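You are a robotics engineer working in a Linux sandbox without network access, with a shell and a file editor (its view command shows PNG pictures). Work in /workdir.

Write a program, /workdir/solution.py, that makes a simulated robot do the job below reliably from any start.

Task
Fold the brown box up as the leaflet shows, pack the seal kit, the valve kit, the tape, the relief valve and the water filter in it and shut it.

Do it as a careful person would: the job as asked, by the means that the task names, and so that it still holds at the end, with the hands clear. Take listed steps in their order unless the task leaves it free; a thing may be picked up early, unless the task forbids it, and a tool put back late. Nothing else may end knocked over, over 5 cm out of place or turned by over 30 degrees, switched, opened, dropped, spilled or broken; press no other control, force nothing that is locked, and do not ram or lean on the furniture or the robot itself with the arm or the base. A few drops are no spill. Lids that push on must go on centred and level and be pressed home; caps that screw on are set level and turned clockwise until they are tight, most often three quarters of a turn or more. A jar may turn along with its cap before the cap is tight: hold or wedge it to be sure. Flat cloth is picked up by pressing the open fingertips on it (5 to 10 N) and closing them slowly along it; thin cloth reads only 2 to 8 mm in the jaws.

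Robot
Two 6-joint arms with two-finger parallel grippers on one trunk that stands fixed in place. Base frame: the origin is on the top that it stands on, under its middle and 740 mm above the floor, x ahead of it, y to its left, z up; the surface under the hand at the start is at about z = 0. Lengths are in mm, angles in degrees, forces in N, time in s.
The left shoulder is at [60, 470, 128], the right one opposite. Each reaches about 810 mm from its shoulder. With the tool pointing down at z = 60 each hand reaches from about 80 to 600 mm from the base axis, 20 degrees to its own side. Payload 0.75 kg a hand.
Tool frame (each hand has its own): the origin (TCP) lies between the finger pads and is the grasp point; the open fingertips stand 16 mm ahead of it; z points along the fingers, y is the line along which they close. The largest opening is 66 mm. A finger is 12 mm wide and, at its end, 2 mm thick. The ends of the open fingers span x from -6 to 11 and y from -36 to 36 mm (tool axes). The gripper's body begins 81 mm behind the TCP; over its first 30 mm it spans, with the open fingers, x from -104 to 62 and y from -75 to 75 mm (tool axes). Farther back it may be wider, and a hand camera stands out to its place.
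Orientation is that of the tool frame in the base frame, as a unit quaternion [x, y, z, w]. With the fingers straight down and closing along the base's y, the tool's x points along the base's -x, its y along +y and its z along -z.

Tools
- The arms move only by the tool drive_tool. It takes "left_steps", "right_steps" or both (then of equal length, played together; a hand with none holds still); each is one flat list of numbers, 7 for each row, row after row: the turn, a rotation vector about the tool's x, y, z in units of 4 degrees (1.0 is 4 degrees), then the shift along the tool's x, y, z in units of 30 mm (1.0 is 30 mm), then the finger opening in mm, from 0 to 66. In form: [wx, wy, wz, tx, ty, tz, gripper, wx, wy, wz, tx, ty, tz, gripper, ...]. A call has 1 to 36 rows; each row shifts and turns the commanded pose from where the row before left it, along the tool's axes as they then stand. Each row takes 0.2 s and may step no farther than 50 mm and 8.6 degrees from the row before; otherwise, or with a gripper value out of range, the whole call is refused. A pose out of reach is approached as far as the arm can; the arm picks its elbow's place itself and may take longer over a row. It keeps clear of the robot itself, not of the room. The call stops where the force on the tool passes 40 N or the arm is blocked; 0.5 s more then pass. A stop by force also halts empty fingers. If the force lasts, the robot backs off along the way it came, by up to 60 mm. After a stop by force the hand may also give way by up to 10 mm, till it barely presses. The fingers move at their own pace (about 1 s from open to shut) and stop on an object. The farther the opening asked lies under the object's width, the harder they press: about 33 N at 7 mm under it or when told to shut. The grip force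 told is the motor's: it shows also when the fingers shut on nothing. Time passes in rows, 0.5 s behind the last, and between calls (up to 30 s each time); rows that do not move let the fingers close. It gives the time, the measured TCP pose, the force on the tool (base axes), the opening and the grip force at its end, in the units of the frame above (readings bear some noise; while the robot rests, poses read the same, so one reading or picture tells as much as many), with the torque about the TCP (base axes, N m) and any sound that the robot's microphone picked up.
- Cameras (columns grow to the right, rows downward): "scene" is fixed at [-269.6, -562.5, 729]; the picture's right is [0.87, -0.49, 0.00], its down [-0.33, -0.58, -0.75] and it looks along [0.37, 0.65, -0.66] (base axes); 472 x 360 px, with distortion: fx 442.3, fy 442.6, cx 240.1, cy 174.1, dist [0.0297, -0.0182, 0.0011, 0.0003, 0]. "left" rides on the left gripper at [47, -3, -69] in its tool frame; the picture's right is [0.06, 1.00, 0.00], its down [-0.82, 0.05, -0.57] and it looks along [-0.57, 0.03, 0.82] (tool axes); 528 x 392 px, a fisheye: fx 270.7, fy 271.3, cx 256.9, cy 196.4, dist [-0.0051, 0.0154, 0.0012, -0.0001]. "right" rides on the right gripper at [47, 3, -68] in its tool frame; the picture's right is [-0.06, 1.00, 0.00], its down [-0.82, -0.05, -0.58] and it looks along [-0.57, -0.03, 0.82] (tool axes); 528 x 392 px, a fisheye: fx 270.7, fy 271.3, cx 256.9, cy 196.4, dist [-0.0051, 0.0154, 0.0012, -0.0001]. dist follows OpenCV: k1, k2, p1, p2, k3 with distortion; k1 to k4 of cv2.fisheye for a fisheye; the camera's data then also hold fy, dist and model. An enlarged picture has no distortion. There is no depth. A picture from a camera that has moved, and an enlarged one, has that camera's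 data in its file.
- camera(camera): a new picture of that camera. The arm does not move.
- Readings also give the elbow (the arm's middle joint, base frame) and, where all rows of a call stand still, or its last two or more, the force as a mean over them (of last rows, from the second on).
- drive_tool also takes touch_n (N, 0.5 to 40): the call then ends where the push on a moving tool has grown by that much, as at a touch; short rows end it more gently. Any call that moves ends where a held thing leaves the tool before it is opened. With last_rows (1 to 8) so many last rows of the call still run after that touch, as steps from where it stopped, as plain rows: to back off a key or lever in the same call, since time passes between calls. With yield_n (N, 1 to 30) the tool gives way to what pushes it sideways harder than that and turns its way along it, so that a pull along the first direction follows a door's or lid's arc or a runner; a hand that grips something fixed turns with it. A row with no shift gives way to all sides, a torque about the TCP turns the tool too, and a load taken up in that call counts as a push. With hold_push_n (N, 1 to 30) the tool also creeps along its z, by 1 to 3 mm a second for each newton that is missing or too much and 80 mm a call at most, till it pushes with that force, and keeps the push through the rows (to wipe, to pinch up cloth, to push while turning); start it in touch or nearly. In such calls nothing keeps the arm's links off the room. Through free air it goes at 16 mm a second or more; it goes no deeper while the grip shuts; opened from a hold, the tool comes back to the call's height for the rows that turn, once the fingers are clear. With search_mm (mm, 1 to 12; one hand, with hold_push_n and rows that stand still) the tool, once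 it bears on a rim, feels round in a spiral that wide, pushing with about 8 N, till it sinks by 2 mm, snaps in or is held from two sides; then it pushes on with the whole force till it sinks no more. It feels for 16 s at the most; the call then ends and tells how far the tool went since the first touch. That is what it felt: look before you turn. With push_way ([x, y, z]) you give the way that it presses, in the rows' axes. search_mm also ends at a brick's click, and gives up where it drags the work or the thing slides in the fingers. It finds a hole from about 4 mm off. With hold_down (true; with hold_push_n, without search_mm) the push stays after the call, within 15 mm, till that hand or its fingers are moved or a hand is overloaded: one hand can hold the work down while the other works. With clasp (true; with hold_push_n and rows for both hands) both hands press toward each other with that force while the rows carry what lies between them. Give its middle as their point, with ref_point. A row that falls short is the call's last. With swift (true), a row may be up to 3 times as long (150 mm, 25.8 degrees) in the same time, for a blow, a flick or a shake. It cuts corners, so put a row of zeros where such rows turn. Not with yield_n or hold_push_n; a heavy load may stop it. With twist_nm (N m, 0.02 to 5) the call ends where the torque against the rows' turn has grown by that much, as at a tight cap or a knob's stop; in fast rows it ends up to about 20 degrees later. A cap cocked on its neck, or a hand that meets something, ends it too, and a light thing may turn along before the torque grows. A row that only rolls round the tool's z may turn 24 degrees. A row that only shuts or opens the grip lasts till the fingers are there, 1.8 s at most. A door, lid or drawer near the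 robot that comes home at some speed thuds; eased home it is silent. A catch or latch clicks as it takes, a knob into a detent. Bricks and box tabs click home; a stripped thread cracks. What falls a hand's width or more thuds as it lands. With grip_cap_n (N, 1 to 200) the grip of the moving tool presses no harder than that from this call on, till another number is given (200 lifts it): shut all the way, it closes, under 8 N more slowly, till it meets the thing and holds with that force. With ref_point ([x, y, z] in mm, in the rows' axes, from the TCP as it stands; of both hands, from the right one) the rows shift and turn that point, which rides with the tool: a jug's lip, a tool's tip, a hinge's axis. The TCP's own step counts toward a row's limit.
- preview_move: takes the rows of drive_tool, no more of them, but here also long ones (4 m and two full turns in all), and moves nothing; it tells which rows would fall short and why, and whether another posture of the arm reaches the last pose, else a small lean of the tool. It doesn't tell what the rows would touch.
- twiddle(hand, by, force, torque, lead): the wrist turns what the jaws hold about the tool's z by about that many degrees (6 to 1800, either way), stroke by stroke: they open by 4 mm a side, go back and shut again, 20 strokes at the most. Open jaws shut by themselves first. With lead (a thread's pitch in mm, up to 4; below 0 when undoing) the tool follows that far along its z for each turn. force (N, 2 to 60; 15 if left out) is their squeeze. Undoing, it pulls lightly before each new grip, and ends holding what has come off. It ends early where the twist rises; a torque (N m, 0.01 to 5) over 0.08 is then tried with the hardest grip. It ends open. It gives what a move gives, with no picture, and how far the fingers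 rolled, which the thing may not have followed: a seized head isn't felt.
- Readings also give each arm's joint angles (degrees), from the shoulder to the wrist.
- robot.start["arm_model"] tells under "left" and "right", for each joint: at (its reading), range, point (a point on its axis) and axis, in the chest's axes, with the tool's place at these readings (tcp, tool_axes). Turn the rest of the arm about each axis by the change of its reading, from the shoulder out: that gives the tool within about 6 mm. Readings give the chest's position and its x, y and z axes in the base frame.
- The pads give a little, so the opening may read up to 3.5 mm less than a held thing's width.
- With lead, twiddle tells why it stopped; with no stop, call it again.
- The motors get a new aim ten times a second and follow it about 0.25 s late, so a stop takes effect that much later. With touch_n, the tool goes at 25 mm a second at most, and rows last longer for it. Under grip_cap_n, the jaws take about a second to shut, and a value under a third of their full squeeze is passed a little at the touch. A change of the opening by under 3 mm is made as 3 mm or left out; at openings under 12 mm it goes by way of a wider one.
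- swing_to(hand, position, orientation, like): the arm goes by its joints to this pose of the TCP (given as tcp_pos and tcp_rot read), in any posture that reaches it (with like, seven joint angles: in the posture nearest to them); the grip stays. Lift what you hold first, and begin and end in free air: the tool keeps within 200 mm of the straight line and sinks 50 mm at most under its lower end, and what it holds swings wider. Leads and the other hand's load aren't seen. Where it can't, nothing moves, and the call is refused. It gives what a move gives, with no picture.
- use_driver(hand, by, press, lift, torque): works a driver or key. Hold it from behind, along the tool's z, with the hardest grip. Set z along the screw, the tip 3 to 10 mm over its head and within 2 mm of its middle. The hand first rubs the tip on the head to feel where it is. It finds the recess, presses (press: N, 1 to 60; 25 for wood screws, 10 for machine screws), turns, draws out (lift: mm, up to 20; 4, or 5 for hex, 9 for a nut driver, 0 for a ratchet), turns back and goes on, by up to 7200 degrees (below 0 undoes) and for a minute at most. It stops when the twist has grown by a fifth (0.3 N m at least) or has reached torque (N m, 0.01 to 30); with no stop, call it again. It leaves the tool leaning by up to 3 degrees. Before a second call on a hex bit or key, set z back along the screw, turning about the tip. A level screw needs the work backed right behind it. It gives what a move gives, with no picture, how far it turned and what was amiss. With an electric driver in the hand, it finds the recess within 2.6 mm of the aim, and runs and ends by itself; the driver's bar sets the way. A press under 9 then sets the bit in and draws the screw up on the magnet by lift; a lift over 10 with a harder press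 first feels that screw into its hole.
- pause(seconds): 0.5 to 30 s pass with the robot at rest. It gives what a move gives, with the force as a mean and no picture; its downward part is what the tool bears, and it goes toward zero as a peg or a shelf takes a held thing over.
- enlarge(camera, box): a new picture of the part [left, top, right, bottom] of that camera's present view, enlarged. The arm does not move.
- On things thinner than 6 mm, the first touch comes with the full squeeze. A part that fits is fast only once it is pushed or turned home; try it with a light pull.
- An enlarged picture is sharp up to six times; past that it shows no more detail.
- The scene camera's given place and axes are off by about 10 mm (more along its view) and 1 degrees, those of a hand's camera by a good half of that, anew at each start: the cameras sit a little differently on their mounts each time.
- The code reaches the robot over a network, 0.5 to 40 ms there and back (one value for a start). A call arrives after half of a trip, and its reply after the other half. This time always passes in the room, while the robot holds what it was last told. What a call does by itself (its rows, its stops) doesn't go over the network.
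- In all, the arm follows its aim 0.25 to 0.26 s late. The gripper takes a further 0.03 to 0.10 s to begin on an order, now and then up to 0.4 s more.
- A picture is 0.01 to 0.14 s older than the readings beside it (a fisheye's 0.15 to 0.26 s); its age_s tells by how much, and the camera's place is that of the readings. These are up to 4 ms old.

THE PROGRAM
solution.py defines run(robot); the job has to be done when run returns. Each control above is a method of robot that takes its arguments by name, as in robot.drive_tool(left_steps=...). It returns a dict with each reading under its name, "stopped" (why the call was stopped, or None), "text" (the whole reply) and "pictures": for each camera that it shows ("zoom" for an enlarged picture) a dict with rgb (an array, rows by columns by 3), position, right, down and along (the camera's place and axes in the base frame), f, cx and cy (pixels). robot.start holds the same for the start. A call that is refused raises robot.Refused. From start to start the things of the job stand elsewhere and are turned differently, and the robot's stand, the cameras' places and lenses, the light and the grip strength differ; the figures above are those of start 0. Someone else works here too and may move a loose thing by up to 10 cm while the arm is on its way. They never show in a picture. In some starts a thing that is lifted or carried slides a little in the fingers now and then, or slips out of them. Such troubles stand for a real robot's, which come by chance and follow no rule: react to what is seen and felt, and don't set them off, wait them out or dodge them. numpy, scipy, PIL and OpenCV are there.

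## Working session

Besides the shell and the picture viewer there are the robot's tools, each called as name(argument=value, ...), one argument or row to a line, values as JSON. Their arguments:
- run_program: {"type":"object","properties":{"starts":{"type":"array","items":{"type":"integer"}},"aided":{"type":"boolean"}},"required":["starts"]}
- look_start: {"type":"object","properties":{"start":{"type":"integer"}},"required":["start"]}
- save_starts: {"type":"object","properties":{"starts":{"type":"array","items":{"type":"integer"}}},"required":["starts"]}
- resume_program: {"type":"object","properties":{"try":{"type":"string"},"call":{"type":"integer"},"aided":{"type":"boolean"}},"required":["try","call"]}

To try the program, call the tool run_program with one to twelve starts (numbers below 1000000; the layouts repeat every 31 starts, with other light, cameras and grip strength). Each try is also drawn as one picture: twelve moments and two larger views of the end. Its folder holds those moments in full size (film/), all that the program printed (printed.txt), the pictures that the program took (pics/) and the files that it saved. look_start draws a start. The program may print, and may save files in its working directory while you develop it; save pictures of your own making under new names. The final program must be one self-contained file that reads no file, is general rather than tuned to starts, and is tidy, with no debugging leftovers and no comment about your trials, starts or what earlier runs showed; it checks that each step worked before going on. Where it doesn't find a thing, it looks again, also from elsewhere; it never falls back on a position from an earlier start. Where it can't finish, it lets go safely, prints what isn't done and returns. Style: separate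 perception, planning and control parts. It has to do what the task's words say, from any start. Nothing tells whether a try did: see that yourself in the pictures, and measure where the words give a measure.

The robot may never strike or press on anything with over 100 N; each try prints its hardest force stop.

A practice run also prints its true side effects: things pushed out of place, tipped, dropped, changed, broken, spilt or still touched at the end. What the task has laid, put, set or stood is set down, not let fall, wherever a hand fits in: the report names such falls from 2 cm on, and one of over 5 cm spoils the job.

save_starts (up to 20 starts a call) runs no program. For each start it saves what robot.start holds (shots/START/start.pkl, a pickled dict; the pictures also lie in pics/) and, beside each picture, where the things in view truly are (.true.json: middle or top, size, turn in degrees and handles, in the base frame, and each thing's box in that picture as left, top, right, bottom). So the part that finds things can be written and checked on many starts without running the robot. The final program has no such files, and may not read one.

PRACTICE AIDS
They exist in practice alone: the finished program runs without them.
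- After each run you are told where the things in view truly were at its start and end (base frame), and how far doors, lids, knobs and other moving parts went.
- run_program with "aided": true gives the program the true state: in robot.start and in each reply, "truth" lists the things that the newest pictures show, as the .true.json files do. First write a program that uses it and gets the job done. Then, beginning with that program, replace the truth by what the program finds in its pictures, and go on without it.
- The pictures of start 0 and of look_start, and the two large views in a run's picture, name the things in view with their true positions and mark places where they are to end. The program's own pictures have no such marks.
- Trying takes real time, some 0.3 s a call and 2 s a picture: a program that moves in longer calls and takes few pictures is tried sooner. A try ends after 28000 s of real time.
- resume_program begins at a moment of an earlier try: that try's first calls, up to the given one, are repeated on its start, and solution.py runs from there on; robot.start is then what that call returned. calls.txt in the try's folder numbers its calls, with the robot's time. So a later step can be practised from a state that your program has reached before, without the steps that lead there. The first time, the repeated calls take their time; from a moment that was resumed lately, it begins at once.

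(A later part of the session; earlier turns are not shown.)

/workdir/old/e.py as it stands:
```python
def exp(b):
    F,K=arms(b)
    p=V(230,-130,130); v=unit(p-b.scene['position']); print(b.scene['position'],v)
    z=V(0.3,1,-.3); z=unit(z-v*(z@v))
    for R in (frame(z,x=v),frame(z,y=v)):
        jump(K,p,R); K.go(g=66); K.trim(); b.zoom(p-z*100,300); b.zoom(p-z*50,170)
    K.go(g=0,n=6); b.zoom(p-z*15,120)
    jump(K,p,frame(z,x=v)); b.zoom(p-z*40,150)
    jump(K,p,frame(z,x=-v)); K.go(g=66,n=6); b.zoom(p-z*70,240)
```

```bash
cd /workdir && ls && wc -l src/*.py dev/*.py && cat log.sh mk.sh && cat dev/e.py
```

```text
ch.sh
dev
dry.py
dryall.sh
last.sh
log.sh
mk.sh
mont.py
old
pics
runs
shots
solution.py
src
src_v1
src_v2
src_v3
start0
sub.py
view
   140 src/a_geometry.py
   224 src/b_models.py
   510 src/c_perception.py
   436 src/e_planning.py
   226 src/f_control.py
   270 src/g_cell.py
   586 src/h_job.py
    56 dev/ctl.py
   127 dev/dbg.py
     2 dev/e.py
    40 dev/fit0.py
    26 dev/kin.py
    98 dev/lib0.py
    29 dev/off.py
     2 dev/s2.py
     8 dev/t_lid.py
    17 dev/t_loc.py
    21 dev/t_sp.py
    17 dev/t_start.py
  2835 total
#!/bin/bash
# prints out.txt of every start of the newest run (or run $1)
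cd /workdir; n=${1:-$(ls runs | tail -1 | cut -d_ -f1)}; date +%H:%M
for d in runs/${n}_*; do echo "### $d"; grep -v -E "${X:-^calib}" $d/out.txt | grep -E "${G:-.}" | cut -c1-${W:-170} | tail -${N:-60}; done
cd /workdir; cat src/*.py dev/dbg.py dev/e.py > solution.py; rm -rf /tmp/inst; mkdir -m 777 /tmp/inst
def exp(c,at):
    j=go(c,at)
```

```bash
cd /workdir && cat src/h_job.py
```

```text
# ======================================================================================
# The job
# ======================================================================================

class Job:
    """The steps of the leaflet, the packing and the shutting."""

    REAR_SPOTS = [vec(x, y, CARD) for x in (-55, -30, 0, 30, 55) for y in (20, 35, 45)]
    LOWERING_STYLES = list(itertools.product((1, -1), (10, 0), (0, -10, 10, -20, 20)))
    LOCKED = {"front": 90, "rim": 82, "inner": 98}

    def __init__(self, cell):
        self.cell = cell
        self.mirror = np.sign(cell.back.kinematics.shoulder[1])
        self.far, self.near = ("right", "left") if self.mirror > 0 else ("left", "right")
        self.packed = {}        # places of the spares that are in, in the box's frame

    @property
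    def box(self):
        return self.cell.box

    def expect(self, angles):
        self.cell.room.box = self.box.folded(angles)

    def station(self, x, y, yaw):
        """The box at a place that is given as for a lid that points to the robot's left."""
        yaw = self.box.yaw + wrap(90 - self.mirror * (90 - yaw) - self.box.yaw)
        return replace(self.box, x=x, y=self.mirror * y, yaw=yaw)

    def take_stand(self, styles, motion, spots, press, boxes, spared, folders=None):
        """Brings one hand over the start of a motion while the other presses the base down at one of the spots.

        Gives the hand that is to move and the style of motion that suits it.
        """
        cell, motions, plans = self.cell, [motion(style) for style in styles], []
        for folder in folders or (cell.back, cell.front):
            holder = cell.other(folder)
            holds = pressing_aims(boxes[0], spots, holder.kinematics.shoulder)
            merit, chosen, hold = best_pair(cell.assess(folder, motions, boxes[:1]),
                                            cell.assess(holder, [[aim] for aim in holds], boxes, spared))
            plans.append((merit, chosen, folder, holder, holds[hold]))
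            if merit > 12:
                break
        merit, chosen, folder, holder, hold = max(plans, key=lambda plan: plan[0])
        if merit < -2:
            raise Trouble("the hands have no room to work together")
        cell.approach({folder: motions[chosen][0], holder: hold.moved(20 * Z)})
        self.hold(holder, carried(hold, boxes[0], self.box), press)
        return folder, styles[chosen]

    @staticmethod
    def hold(holder, aim, press):
        holder.follow([aim.moved(3 * Z), aim.moved(ZERO, speed=20), aim.moved(ZERO, force=-press * Z)])

    @staticmethod
    def check_grip(arm, name, least=0.8, most=6.0):
        if not least < arm.read("finger_gap") < most:
            raise Trouble(f"the {name} is not between the fingers")

    def work(self, folder, aims, speed=60.0):
        """Moves the folding hand while the holding hand leans against its push."""
        holder = self.cell.other(folder)
        steps = folder.steps_along(aims, speed)
        against = [(holder.q, replace(holder.aim, force=holder.aim.force * Z - aim.force * vec(0.55, 0.55, 0)))
                   for _, aim in steps]
        return play({folder: steps, holder: against})

    def withdraw(self, heights):
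        """Lifts hands straight up to the given heights."""
        play({arm: arm.steps_along([arm.aim.moved(ZERO), arm.aim.moved(max(0, z - arm.aim.point[2]) * Z)], 100)
              for arm, z in heights.items()})

    def lift_edge(self, folder, aims):
        """Runs `lifting_aims` at the height at which the finger feels the table, and lets go."""
        folder.follow([aims[0].moved(5 * Z), aims[0]])
        level = np.clip(folder.miss()[2], -2, 3) * Z
        show(folder, "down")
        self.work(folder, [replace(aims[1], point=aims[1].point + level)])
        show(folder, "push")
        self.work(folder, [replace(aim, point=aim.point + level) for aim in aims[2:]])
        show(folder, "lift")
        self.work(folder, [aim.moved(12 * unit(aims[0].point - aims[1].point)) for aim in aims[:3:-1]], 90)

    def overfold(self, folder, name, style):
        """Pushes a side far over, holds it until the crease has set and backs off along the same way."""
        aims, outward = folding_aims(self.box, name, *style, 156), self.box.axes @ vec(*PANELS[name].outward, 0)
        folder.follow([aims[0].moved(12 * outward + 12 * Z)], rest=3)
        self.work(folder, [aims[0].moved(7 * outward)] + aims)
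        show(folder, "over")
        for _ in range(3):
            self.cell.wait(2)
            folder.trim()
            self.work(folder, aims[-1:])
        show(folder, "held")
        self.expect({name: 91, **{ear: -36 for ear in PANELS if PANELS[ear].parent == name}})
        aims = folding_aims(self.box, name, *style, 156)
        self.work(folder, [aim.moved(4 * outward) for aim in aims[::-3]] + [aims[0].moved(12 * outward + 30 * Z)], 90)

    def fold_side(self, name):
        """Leaflet step 2."""
        cell = self.cell

        def lifting(style):
            return lifting_aims(self.box, name, name, *style, 48, (27, 22))

        def motion(style):
            aims = folding_aims(self.box.folded({name: max(24, self.box.angles[name])}), name, *style, 156)[::3]
            aims = lifting(style)[::4] + aims if self.box.angles[name] < 15 else aims
            return [aims[0].moved(28 * Z)] + aims

        spots = [PANELS[name].spot(-inside, along, CARD) for inside in (105, 120, 135, 150) for along in (-15, 0, 15)]
        folder, style = self.take_stand(list(itertools.product((0, -15, 15), (1, -1))), motion, spots, 28,
                                        [self.box, self.box.folded({name: 156})], [])
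        folds = 0
        for _ in range(6):
            if self.box.angles[name] < 15:
                self.lift_edge(folder, lifting(style))
                self.expect({name: 19})
            else:
                self.overfold(folder, name, style)
                folds += 1
            cell.measure([name])
            if folds and self.box.angles[name] > (82 if folds == 1 else 62):
                self.expect({name: 92})
                self.withdraw({cell.other(folder): 25, folder: 75})
                return
        raise Trouble(f"the {name} does not stand")

    def fold_ear(self, name):
        """Leaflet step 3."""
        cell, wall = self.cell, PANELS[name].parent
        up = vec(*PANELS[wall].outward, 0)

        def plan(index):
            box = self.box.folded({name: max(0, self.box.angles[name])})
            grip = pinching_aims(box, name, [PANELS[name].spot(44, 0) + 7 * up], -up)[index]
            out, inner = box.directions(name)
            return (grip.moved(-24 * inner - 8 * out, gap=OPEN), replace(grip, gap=40.0),
                    [carried(grip, box, there, name) for there in passing(box, {name: 154}, 23)])

        def motion(index):
            astride, _, turning = plan(index)
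            return [astride.backed(40)] + turning[:1] + turning[2::4]

        spots = [vec(x, y, CARD) for x in (-45, 0, 45) for y in (-165, -110, -50, 0, 50, 110)]
        folder, index = self.take_stand(range(10), motion, spots, 18,
                                        [self.box.folded({name: angle}) for angle in (0, 154)], STANDING)
        astride, grip, turning = plan(index)
        folder.follow([astride.backed(30), astride, grip])
        folder.grip(0, grip_cap_n=10)
        show(folder, "grip")
        self.check_grip(folder, name)
        self.expect({name: 40})
        self.work(folder, turning)
        cell.wait(6)
        show(folder, "held")
        self.check_grip(folder, name)
        self.expect({name: 89})
        folder.follow([aim for aim in turning[::-1] if aim.box.angles[name] > 88])
        folder.grip(26, grip_cap_n=200)
        folder.follow([folder.aim.backed(45)], 100)
        self.withdraw({cell.other(folder): 25})
        cell.measure()

    def lift_front(self):
        """Leaflet step 4."""
        cell = self.cell
        if sliding_room(cell.room, self.box, vec(self.box.x, self.box.y, self.box.yaw)[None], FRONT)[0] < 6:
            self.slide_to(170, 190, 0, FRONT)

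        def lifting(box, side):
            if box.point("inner", PANELS["inner"].spot(50, 0))[2] < 7:
                return lifting_aims(box.folded({"front": 0}), "front", "inner", 0, side, 42, (14, 9))
            return lifting_aims(box, "front", "inner", 0, side, 84, (5, 0), lean=26)

        def motion(side):
            aims = lifting(self.box, side)
            return [aims[0].moved(25 * Z)] + aims[::4] + lifting(self.box.folded({"front": 9}), side)[::4]

        folder, side = self.take_stand((1, -1), motion, self.REAR_SPOTS, 26, [self.box], STANDING, [cell.front])
        for _ in range(6):
            self.lift_edge(folder, lifting(self.box, side))
            self.expect({"front": 40 if self.box.angles["front"] > 3 else 9})
            cell.measure(["front"])
            if self.box.angles["front"] > 30:
                self.withdraw({cell.back: 70, folder: 75})
                return
        raise Trouble("the front wall does not rise")

    def roll_front(self):
        """Leaflet steps 5 and 6."""
        cell, outward = self.cell, self.box.axes @ -Y

        def motion(side):
            return [rolling_aims(self.box, side)[0].moved(16 * outward + 5 * Z)] + rolling_aims(self.box, side)[::3]

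        folder, side = self.take_stand((1, -1), motion, self.REAR_SPOTS, 22, [self.box], STANDING, [cell.front])
        cell.measure([], ["front"])
        aims = rolling_aims(self.box, side)
        folder.follow([aims[0].moved(7 * outward)])
        self.work(folder, aims[:6])
        self.work(folder, aims[6:], 30)
        show(folder, "rolled")
        self.expect(self.LOCKED)
        clicks = 0
        for lean in (0, 9) * 5:
            if clicks < 2:
                clicks += folder.follow([latching_aim(self.box, side, lean)], 8, rest=2).count("click")
                show(folder, lean)
        folder.grip(30)
        self.withdraw({cell.back: 70, folder: 70})
        cell.measure(["front"] if clicks < 2 else [])
        if self.box.angles["front"] < 82:
            self.expect({"rim": 45, "inner": 55})
            raise Trouble("the tabs have not clicked home")
        self.expect(self.LOCKED)

    def take_front(self):
        """The front hand pinches the double wall."""
        cell, arm = self.cell, self.cell.front

        def motion(side):
            grip = Aim(self.box.at(0, -78, 28), across(self.box, "front", 2, side), 30.0)
            return [grip.backed(40), grip]

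        side = cell.choose(arm, (1, -1), motion)
        cell.approach({arm: motion(side)[0]})
        arm.follow(motion(side))
        arm.grip(0)
        self.check_grip(arm, "front wall", 5, 13)
        return motion(side)[1]

    def draw_lid_up(self):
        """The back hand takes the lid of the rocked box by its flap and swings it up."""
        cell, holder, folder = self.cell, self.cell.front, self.cell.back

        def motion(style):
            aims = drawing_aims(self.box, *style)
            return [aims[0].backed(40)] + aims

        style = cell.choose(folder, list(itertools.product((0, -60, 60), range(10), (18, 28))), motion)
        cell.approach({folder: motion(style)[0]}, ["back"])
        grip, *aims = drawing_aims(self.box, *style)
        folder.follow([grip])
        folder.grip(0)
        show(folder, "grip")
        self.check_grip(folder, "flap")
        together({folder: aims, holder: [replace(carried(holder.aim, self.box, aim.box), force=aim.force * vec(-1, -1, 0))
                                         for aim in aims]}, 70)
        cell.wait(5)
        show(folder, "up")
        self.check_grip(folder, "flap")
        self.release_panel(folder, "flap", {"back": 50, "lid": self.box.angles["lid"], "flap": 0})

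    def raise_back(self):
        """Leaflet step 7. The front hand keeps hold of the box and rocks it, which takes the lid off the table."""
        cell, holder = self.cell, self.cell.front
        cell.travel({cell.back: cell.resting(cell.back)})
        hold, level = replace(self.take_front(), gap=None), self.box
        cell.room.box = level.tipped(-20, "front")
        try:
            holder.follow([carried(hold, level, self.box)], 15)
            show(holder, "rocked")
            self.draw_lid_up()
        except Trouble:
            cell.let_go(cell.back)
            cell.room.box = level
            raise
        finally:
            holder.follow([hold], 30)
        holder.grip(30)
        self.withdraw({holder: 70})
        cell.measure(["lid"], slack=8)
        if self.box.angles["back"] < 15 or self.box.lid_slope < 44:
            raise Trouble("the back wall does not stand")

    def press_base(self):
        """The front hand holds the box down near its back wall, leaning out of the other hand's way."""
        cell, arm, box = self.cell, self.cell.front, self.box
        if arm.aim.force[2] < -20:
            return
        holds = [aim for aim in pressing_aims(box, [vec(0, 60, CARD)], arm.kinematics.shoulder)
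                 if aim.tool[:, 2] @ box.axes @ Y > 0.33]
        hold = holds[cell.assess(arm, [[aim] for aim in holds], spared=HINGES)[0].argmax()]
        cell.approach({arm: hold.backed(40)})
        self.hold(arm, carried(hold, box, self.box), 31)
        cell.measure([], ["back", "lid"])

    def turn_panel(self, folder, name, grip, stages, seconds, resting):
        """Pinches a panel, takes it through the stages, holds it there and lets it go where it rests."""
        box = self.box
        folder.follow([grip])
        folder.grip(0)
        show(folder, "grip")
        self.check_grip(folder, name)
        self.work(folder, [carried(grip, box, there, name) for there in stages])
        self.cell.wait(seconds)
        show(folder, "held")
        self.check_grip(folder, name)
        self.release_panel(folder, name, resting)

    def release_panel(self, folder, name, resting):
        """Takes a held panel to where it rests and lets it go."""
        held = folder.aim
        folder.follow([carried(held, held.box, there, name) for there in passing(held.box, resting, 8)])
        self.cell.room.box = folder.aim.box
        folder.grip(30)
        folder.follow([folder.aim.backed(32)])
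        show(folder, "off")

    def fold_wing(self, name):
        """Leaflet step 8, first half."""
        self.press_base()
        cell, folder, box = self.cell, self.cell.back, self.box
        stages = passing(box, {name: 116}, 19)
        grips = [replace(grip, gap=50.0) for grip in
                 pinching_aims(box, name, [vec(PANELS[name].outward[0] * 134, 257, 0)], -Y, (0, -10, 10))]
        index = cell.choose(folder, range(6), lambda index: [grips[index].backed(40)] + [
            carried(grips[index], box, there, name) for there in stages[::3]] + creasing_aims(box, name, (-1) ** index))
        cell.travel({folder: grips[index].backed(40)})
        folder.trim()
        self.turn_panel(folder, name, grips[index], stages, 4, {name: 65})
        aims = creasing_aims(box, name, (-1) ** index)
        self.work(folder, aims[:4])
        show(folder, "swept")
        self.work(folder, aims[4:])
        cell.wait(6)
        show(folder, f"flat {folder.read('finger_gap')} {folder.read('finger_force')}")
        folder.grip(22)
        show(folder, "open")
        self.work(folder, [aim.moved(ZERO) for aim in aims[3::-1]])
        show(folder, "out")
        self.expect({name: 96})
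        cell.measure([name], ["back", "lid"])
        if self.box.angles[name] < 89:
            raise Trouble(f"the {name} has sprung back")

    def fold_flap(self):
        """Leaflet step 8, second half. The lid is laid back meanwhile, which spares the wrist."""
        self.press_base()
        cell, folder, box = self.cell, self.cell.back, self.box

        def plan(style):
            along, side, back = style
            grip = pinching_aims(box, "flap", [vec(along, 316, 0)], -Y, (0,))[side]
            return replace(grip, gap=50.0), passing(box, {"flap": 112, "back": back}, 16)

        def motion(style):
            grip, stages = plan(style)
            return [grip.backed(40)] + [carried(grip, box, there, "flap") for there in stages[::3]]

        grip, stages = plan(cell.choose(folder, list(itertools.product((0, -40, 40), (0, 1), (40, 30, 20))), motion))
        cell.travel({folder: grip.backed(40)})
        folder.trim()
        self.turn_panel(folder, "flap", grip, stages, 6, {"flap": 62, "back": box.angles["back"]})
        cell.measure(["back", "flap"], ["lid"])
        if self.box.angles["flap"] < 45:
            raise Trouble("the flap has sprung back")
        cell.front.follow([cell.front.aim.moved(ZERO), cell.front.aim.backed(40)])
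        cell.travel({folder: cell.resting(folder)})

    def reach_for(self, name, place):
        """Brings the open front hand over a spare and looks again from there; gives the aim to take it at."""
        cell, arm = self.cell, self.cell.front

        def taking(side):
            return taking_aim(place, cell.room.level(place), side, min(OPEN, SPARES[name].size[1] + 20),
                              arm.kinematics.shoulder)

        for _ in range(4):
            place = replace(place, yaw=self.box.yaw + 90) if name == "tape" else place
            side = cell.choose(arm, (1, -1), lambda side: [taking(side).backed(75), taking(side).backed(40)], HINGES)
            cell.travel({arm: taking(side).backed(75, gap=OPEN)})
            arm.trim()
            cell.wait()
            seen = cell.spot_spare(name, [cell.look(arm)], place, 110)
            if not seen:
                place = cell.hunt_spare(name)
                continue
            before, place = place, replace(seen, yaw=place.yaw + (name != "tape") * wrap(seen.yaw - place.yaw, 180))
            if place.off(before) < 25:
                return taking(side)
        raise Trouble(f"the {name} does not stay under the hand")

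    def stow(self, name):
        """Carries the held spare to its berth and sets it down; gives the berth in the base frame."""
        cell, arm, width = self.cell, self.cell.front, SPARES[name].size[1]
        berth = free_berth(name, self.packed)

        def motion(side):
            put = taking_aim(self.box.carrying(berth), CARD, side, width + 8, arm.kinematics.shoulder)
            return [put.backed(by, gap=None) for by in (70, 12, 0)]

        for _ in range(3):
            planned, arm.load = self.box, None
            side = cell.choose(arm, (1, -1), lambda side: [replace(aim, gap=width + 8) for aim in motion(side)], HINGES)
            arm.load = SPARES[name]
            cell.travel({arm: motion(side)[0]})
            cell.measure(slack=2)
            self.check_grip(arm, name, width - 8, width + 8)
            if self.box.off(planned) < 12:
                break
        self.set_down(motion(side)[2])
        return self.box.carrying(berth)

    def set_down(self, put):
        """From above the aim, the front hand lowers its load there and leaves it."""
        arm = self.cell.front
        arm.trim()
        arm.follow([put.backed(70), put.backed(12)])
        arm.trim()
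        arm.follow([put], 20)
        gap, arm.load = min(OPEN, arm.read("finger_gap") + 10), None
        show(arm, "put", "x")
        arm.grip(gap, grip_cap_n=200)
        arm.follow([put.backed(70)], 100, rest=1)

    def pack(self, name):
        cell, arm, width = self.cell, self.cell.front, SPARES[name].size[1]
        place = cell.find_spare(name)
        if wall_room(name, self.box.within(place)) < 0:
            take = self.reach_for(name, place)
            arm.follow([take.backed(40), take.backed(25), replace(take, speed=40)], 100)
            arm.grip(0, grip_cap_n=20)
            show(arm, "took", "x")
            self.check_grip(arm, name, width - 8, width + 8)
            arm.load = SPARES[name]
            arm.shift(50 * Z, 100, gap=None)
            try:
                berth = self.stow(name)
            except Trouble:
                if arm.load and arm.grip(0) > width - 8:
                    arm.shift(max(0, 70 - arm.aim.point[2]) * Z, gap=None)
                    cell.travel({arm: take.backed(70, gap=None)})
                    self.set_down(replace(take, gap=None))
                raise
            place = cell.spot_spare(name, [cell.look(arm)], berth, 20, 0.35) or cell.hunt_spare(name)
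            if not cell.room.holds(place):
                raise Trouble(f"the {name} is not in the box")
        self.packed[name] = self.box.within(place)

    def tuck_lid(self):
        """The back hand lowers the lid; the front hand backs the box up, then bends the flap in."""
        cell, presser, tucker = self.cell, self.cell.back, self.cell.front
        cell.travel({tucker: cell.resting(tucker)})
        cell.measure([], ["back", "lid"])

        def lowering():
            return passing(self.box, {"back": 90}, 5) + passing(self.box.folded({"back": 90}), {"lid": 64}, 9)[1:]

        def tucking():
            bending = passing(lowering()[-1], {"flap": 112}, 7)
            return bending + passing(bending[-1], {"lid": 80, "flap": 104}, 5)[1:]

        def stop(style):
            return Aim(self.box.at(0, -89, 38), self.box.axes @ facing(turn(X, style[0]) @ -Z, style[1] * X), 50.0)

        stand = cell.choose(tucker, list(itertools.product((45, 38), (1, -1))), lambda style: [
            replace(stop(style), box=lowering()[-1])] + tucking_aims(tucking(), stop(style).tool)[::3])
        style = cell.choose(presser, self.LOWERING_STYLES, lambda style: lowering_aims(lowering(), *style))
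        behind = 20 * self.box.axes @ Y + 22 * (self.box.lid_slope > 90) * Z
        cell.approach({presser: lowering_aims(lowering(), *style)[0].moved(behind), tucker: stop(stand).backed(20)})
        tucker.follow([stop(stand)], 40)
        aims = lowering_aims(lowering(), *style)
        for part in (aims[:5], aims[5:9], aims[9:12], aims[12:]):
            presser.follow(part, 40)
            show(presser, "part")
            presser.trim()
        cell.room.box = lowering()[-1]
        tucker.follow([stop(stand).backed(40), tucking_aims(tucking(), tucker.aim.tool)[0].backed(35)])
        tucker.trim()
        cell.measure([], ["lid", "flap"])
        aims = tucking_aims(tucking(), tucker.aim.tool)
        tucker.follow(aims[:7], 25)
        show(tucker, "tucked")
        together({tucker: aims[7:], presser: lowering_aims(tucking()[7:], *style)}, 20)
        show(presser, "in")
        tucker.shift(-30 * self.box.axes @ Y + 15 * Z)
        self.expect({"back": 90, "lid": 84, "flap": 92})
        return style

    def shut(self):
        """Leaflet step 9."""
        cell, presser = self.cell, self.cell.back

        def home(style):
            return lowering_aims([self.box.folded({"back": 90, "lid": 91})], *style)[0]

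        if self.box.lid_slope < 167:
            style = self.tuck_lid()
        else:
            style = cell.choose(presser, self.LOWERING_STYLES, lambda style: [home(style)])
            cell.approach({presser: home(style).moved(65 * Z + 8 * self.box.axes @ Y)})
            presser.shift(-40 * Z)
        for push in (0, 5):
            presser.follow([replace(home(style), force=home(style).force - push * Z)], 20, rest=2)
            show(presser, "home")
            if presser.miss()[2] < 1.5:
                break
        self.expect({"back": 89, "lid": 91, "flap": 90})
        presser.follow([presser.aim.moved(ZERO), presser.aim.backed(70)], 30)
        cell.rest()
        cell.wait(5)
        cell.measure(["lid"])
        if self.box.lid_slope < 175:
            raise Trouble("the lid is not down")

    def slide_to(self, x, y, yaw, rising):
        """Takes the box by its far side and slides it to where the `rising` panels have room."""
        cell, arm, wall = self.cell, self.cell.back, f"{self.far} side"
        goal = berth(cell.room, self.station(x, y, yaw), STANDING + rising)
        if self.box.off(goal) < 6:
            return
        places = sliding_way(cell.room, goal, [name for name in HINGES
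                                               if self.box.point(name, PANELS[name].spot(30, 0))[2] > 4])

        def motion(index):
            grip = pinching_aims(self.box, wall, [PANELS[wall].spot(31, along) for along in (0, -30, 30)],
                                 -vec(*PANELS[wall].outward, 0))[index]
            return [grip.backed(45), grip] + [carried(grip, self.box, there.folded({wall: 94}), wall) for there in places]

        index = cell.assess(arm, [motion(index) for index in range(30)])[0].argmax()
        cell.approach({arm: motion(index)[0], cell.front: cell.resting(cell.front)})
        above, grip, *way = motion(index)
        arm.follow([above.backed(-10), grip])
        arm.grip(0)
        self.check_grip(arm, wall)
        arm.follow([aim.moved(Z, gap=None) for aim in (grip, *way)], 70)
        show(arm, "slid")
        arm.grip(grip.gap)
        cell.room.box = goal
        arm.follow([arm.aim.backed(45)], 100)
        cell.measure(slack=8)
        if self.box.off(goal) > 16:
            raise Trouble("the box has not come along")

    def steps(self):
        """What is to be done, in order: its name, how, and which creases are in doubt if it fails."""
        near, far = self.near, self.far
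        ears = [f"{near} front ear", f"{near} back ear", f"{far} back ear", f"{far} front ear"]
        return [(f"fold the {far} side up", partial(self.fold_side, f"{far} side"), [f"{far} side"]),
                ("slide the blank clear of the mast", partial(self.slide_to, 168, 210, 0, []), []),
                (f"fold the {near} side up", partial(self.fold_side, f"{near} side"), [f"{near} side"]),
                *[(f"fold the {ear} in", partial(self.fold_ear, ear), []) for ear in ears],
                ("fold the front wall up", self.lift_front, ["front"]),
                ("slide the lid clear of the arm", partial(self.slide_to, 175, 30, 5, HINGES), []),
                ("roll the front wall over and lock it", self.roll_front, FRONT),
                ("fold the back wall up", self.raise_back, ["lid"]),
                *[(f"fold the {side} wing in", partial(self.fold_wing, f"{side} wing"), ["lid", f"{side} wing"])
                  for side in (near, far)],
                ("fold the flap in", self.fold_flap, ["lid", "flap"]),
                *[(f"pack the {name}", partial(self.pack, name), []) for name in SPARES],
                ("shut the lid", self.shut, ["lid"])]

    def attempt(self, step, doubtful, tries=5):
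        """Runs a step. Where it fails, lets go, looks at the box and runs it again."""
        for left in reversed(range(tries)):
            try:
                return step()
            except Trouble as trouble:
                trace(trouble)
                if not left:
                    raise
                print(f"Trying again: {trouble}.")
                self.cell.let_go(*self.cell.arms.values())
                self.cell.measure(doubtful, slack=8)


def run(robot):
    cell = Cell(robot)
    undone = ["fold the box", "pack it", "shut it"]
    try:
        cell.get_ready()
        job = Job(cell)
        undone = [name for name, _, _ in job.steps()]
        for name, step, doubtful in job.steps():
            job.attempt(step, doubtful)
            undone.remove(name)
        print("The box is folded, packed and shut.")
    except Trouble as trouble:
        cell.let_go(*cell.arms.values())
        with suppress(Trouble):
            cell.rest()
        print(f"Stopped because {trouble}. Not done: {'; '.join(undone)}.")
```

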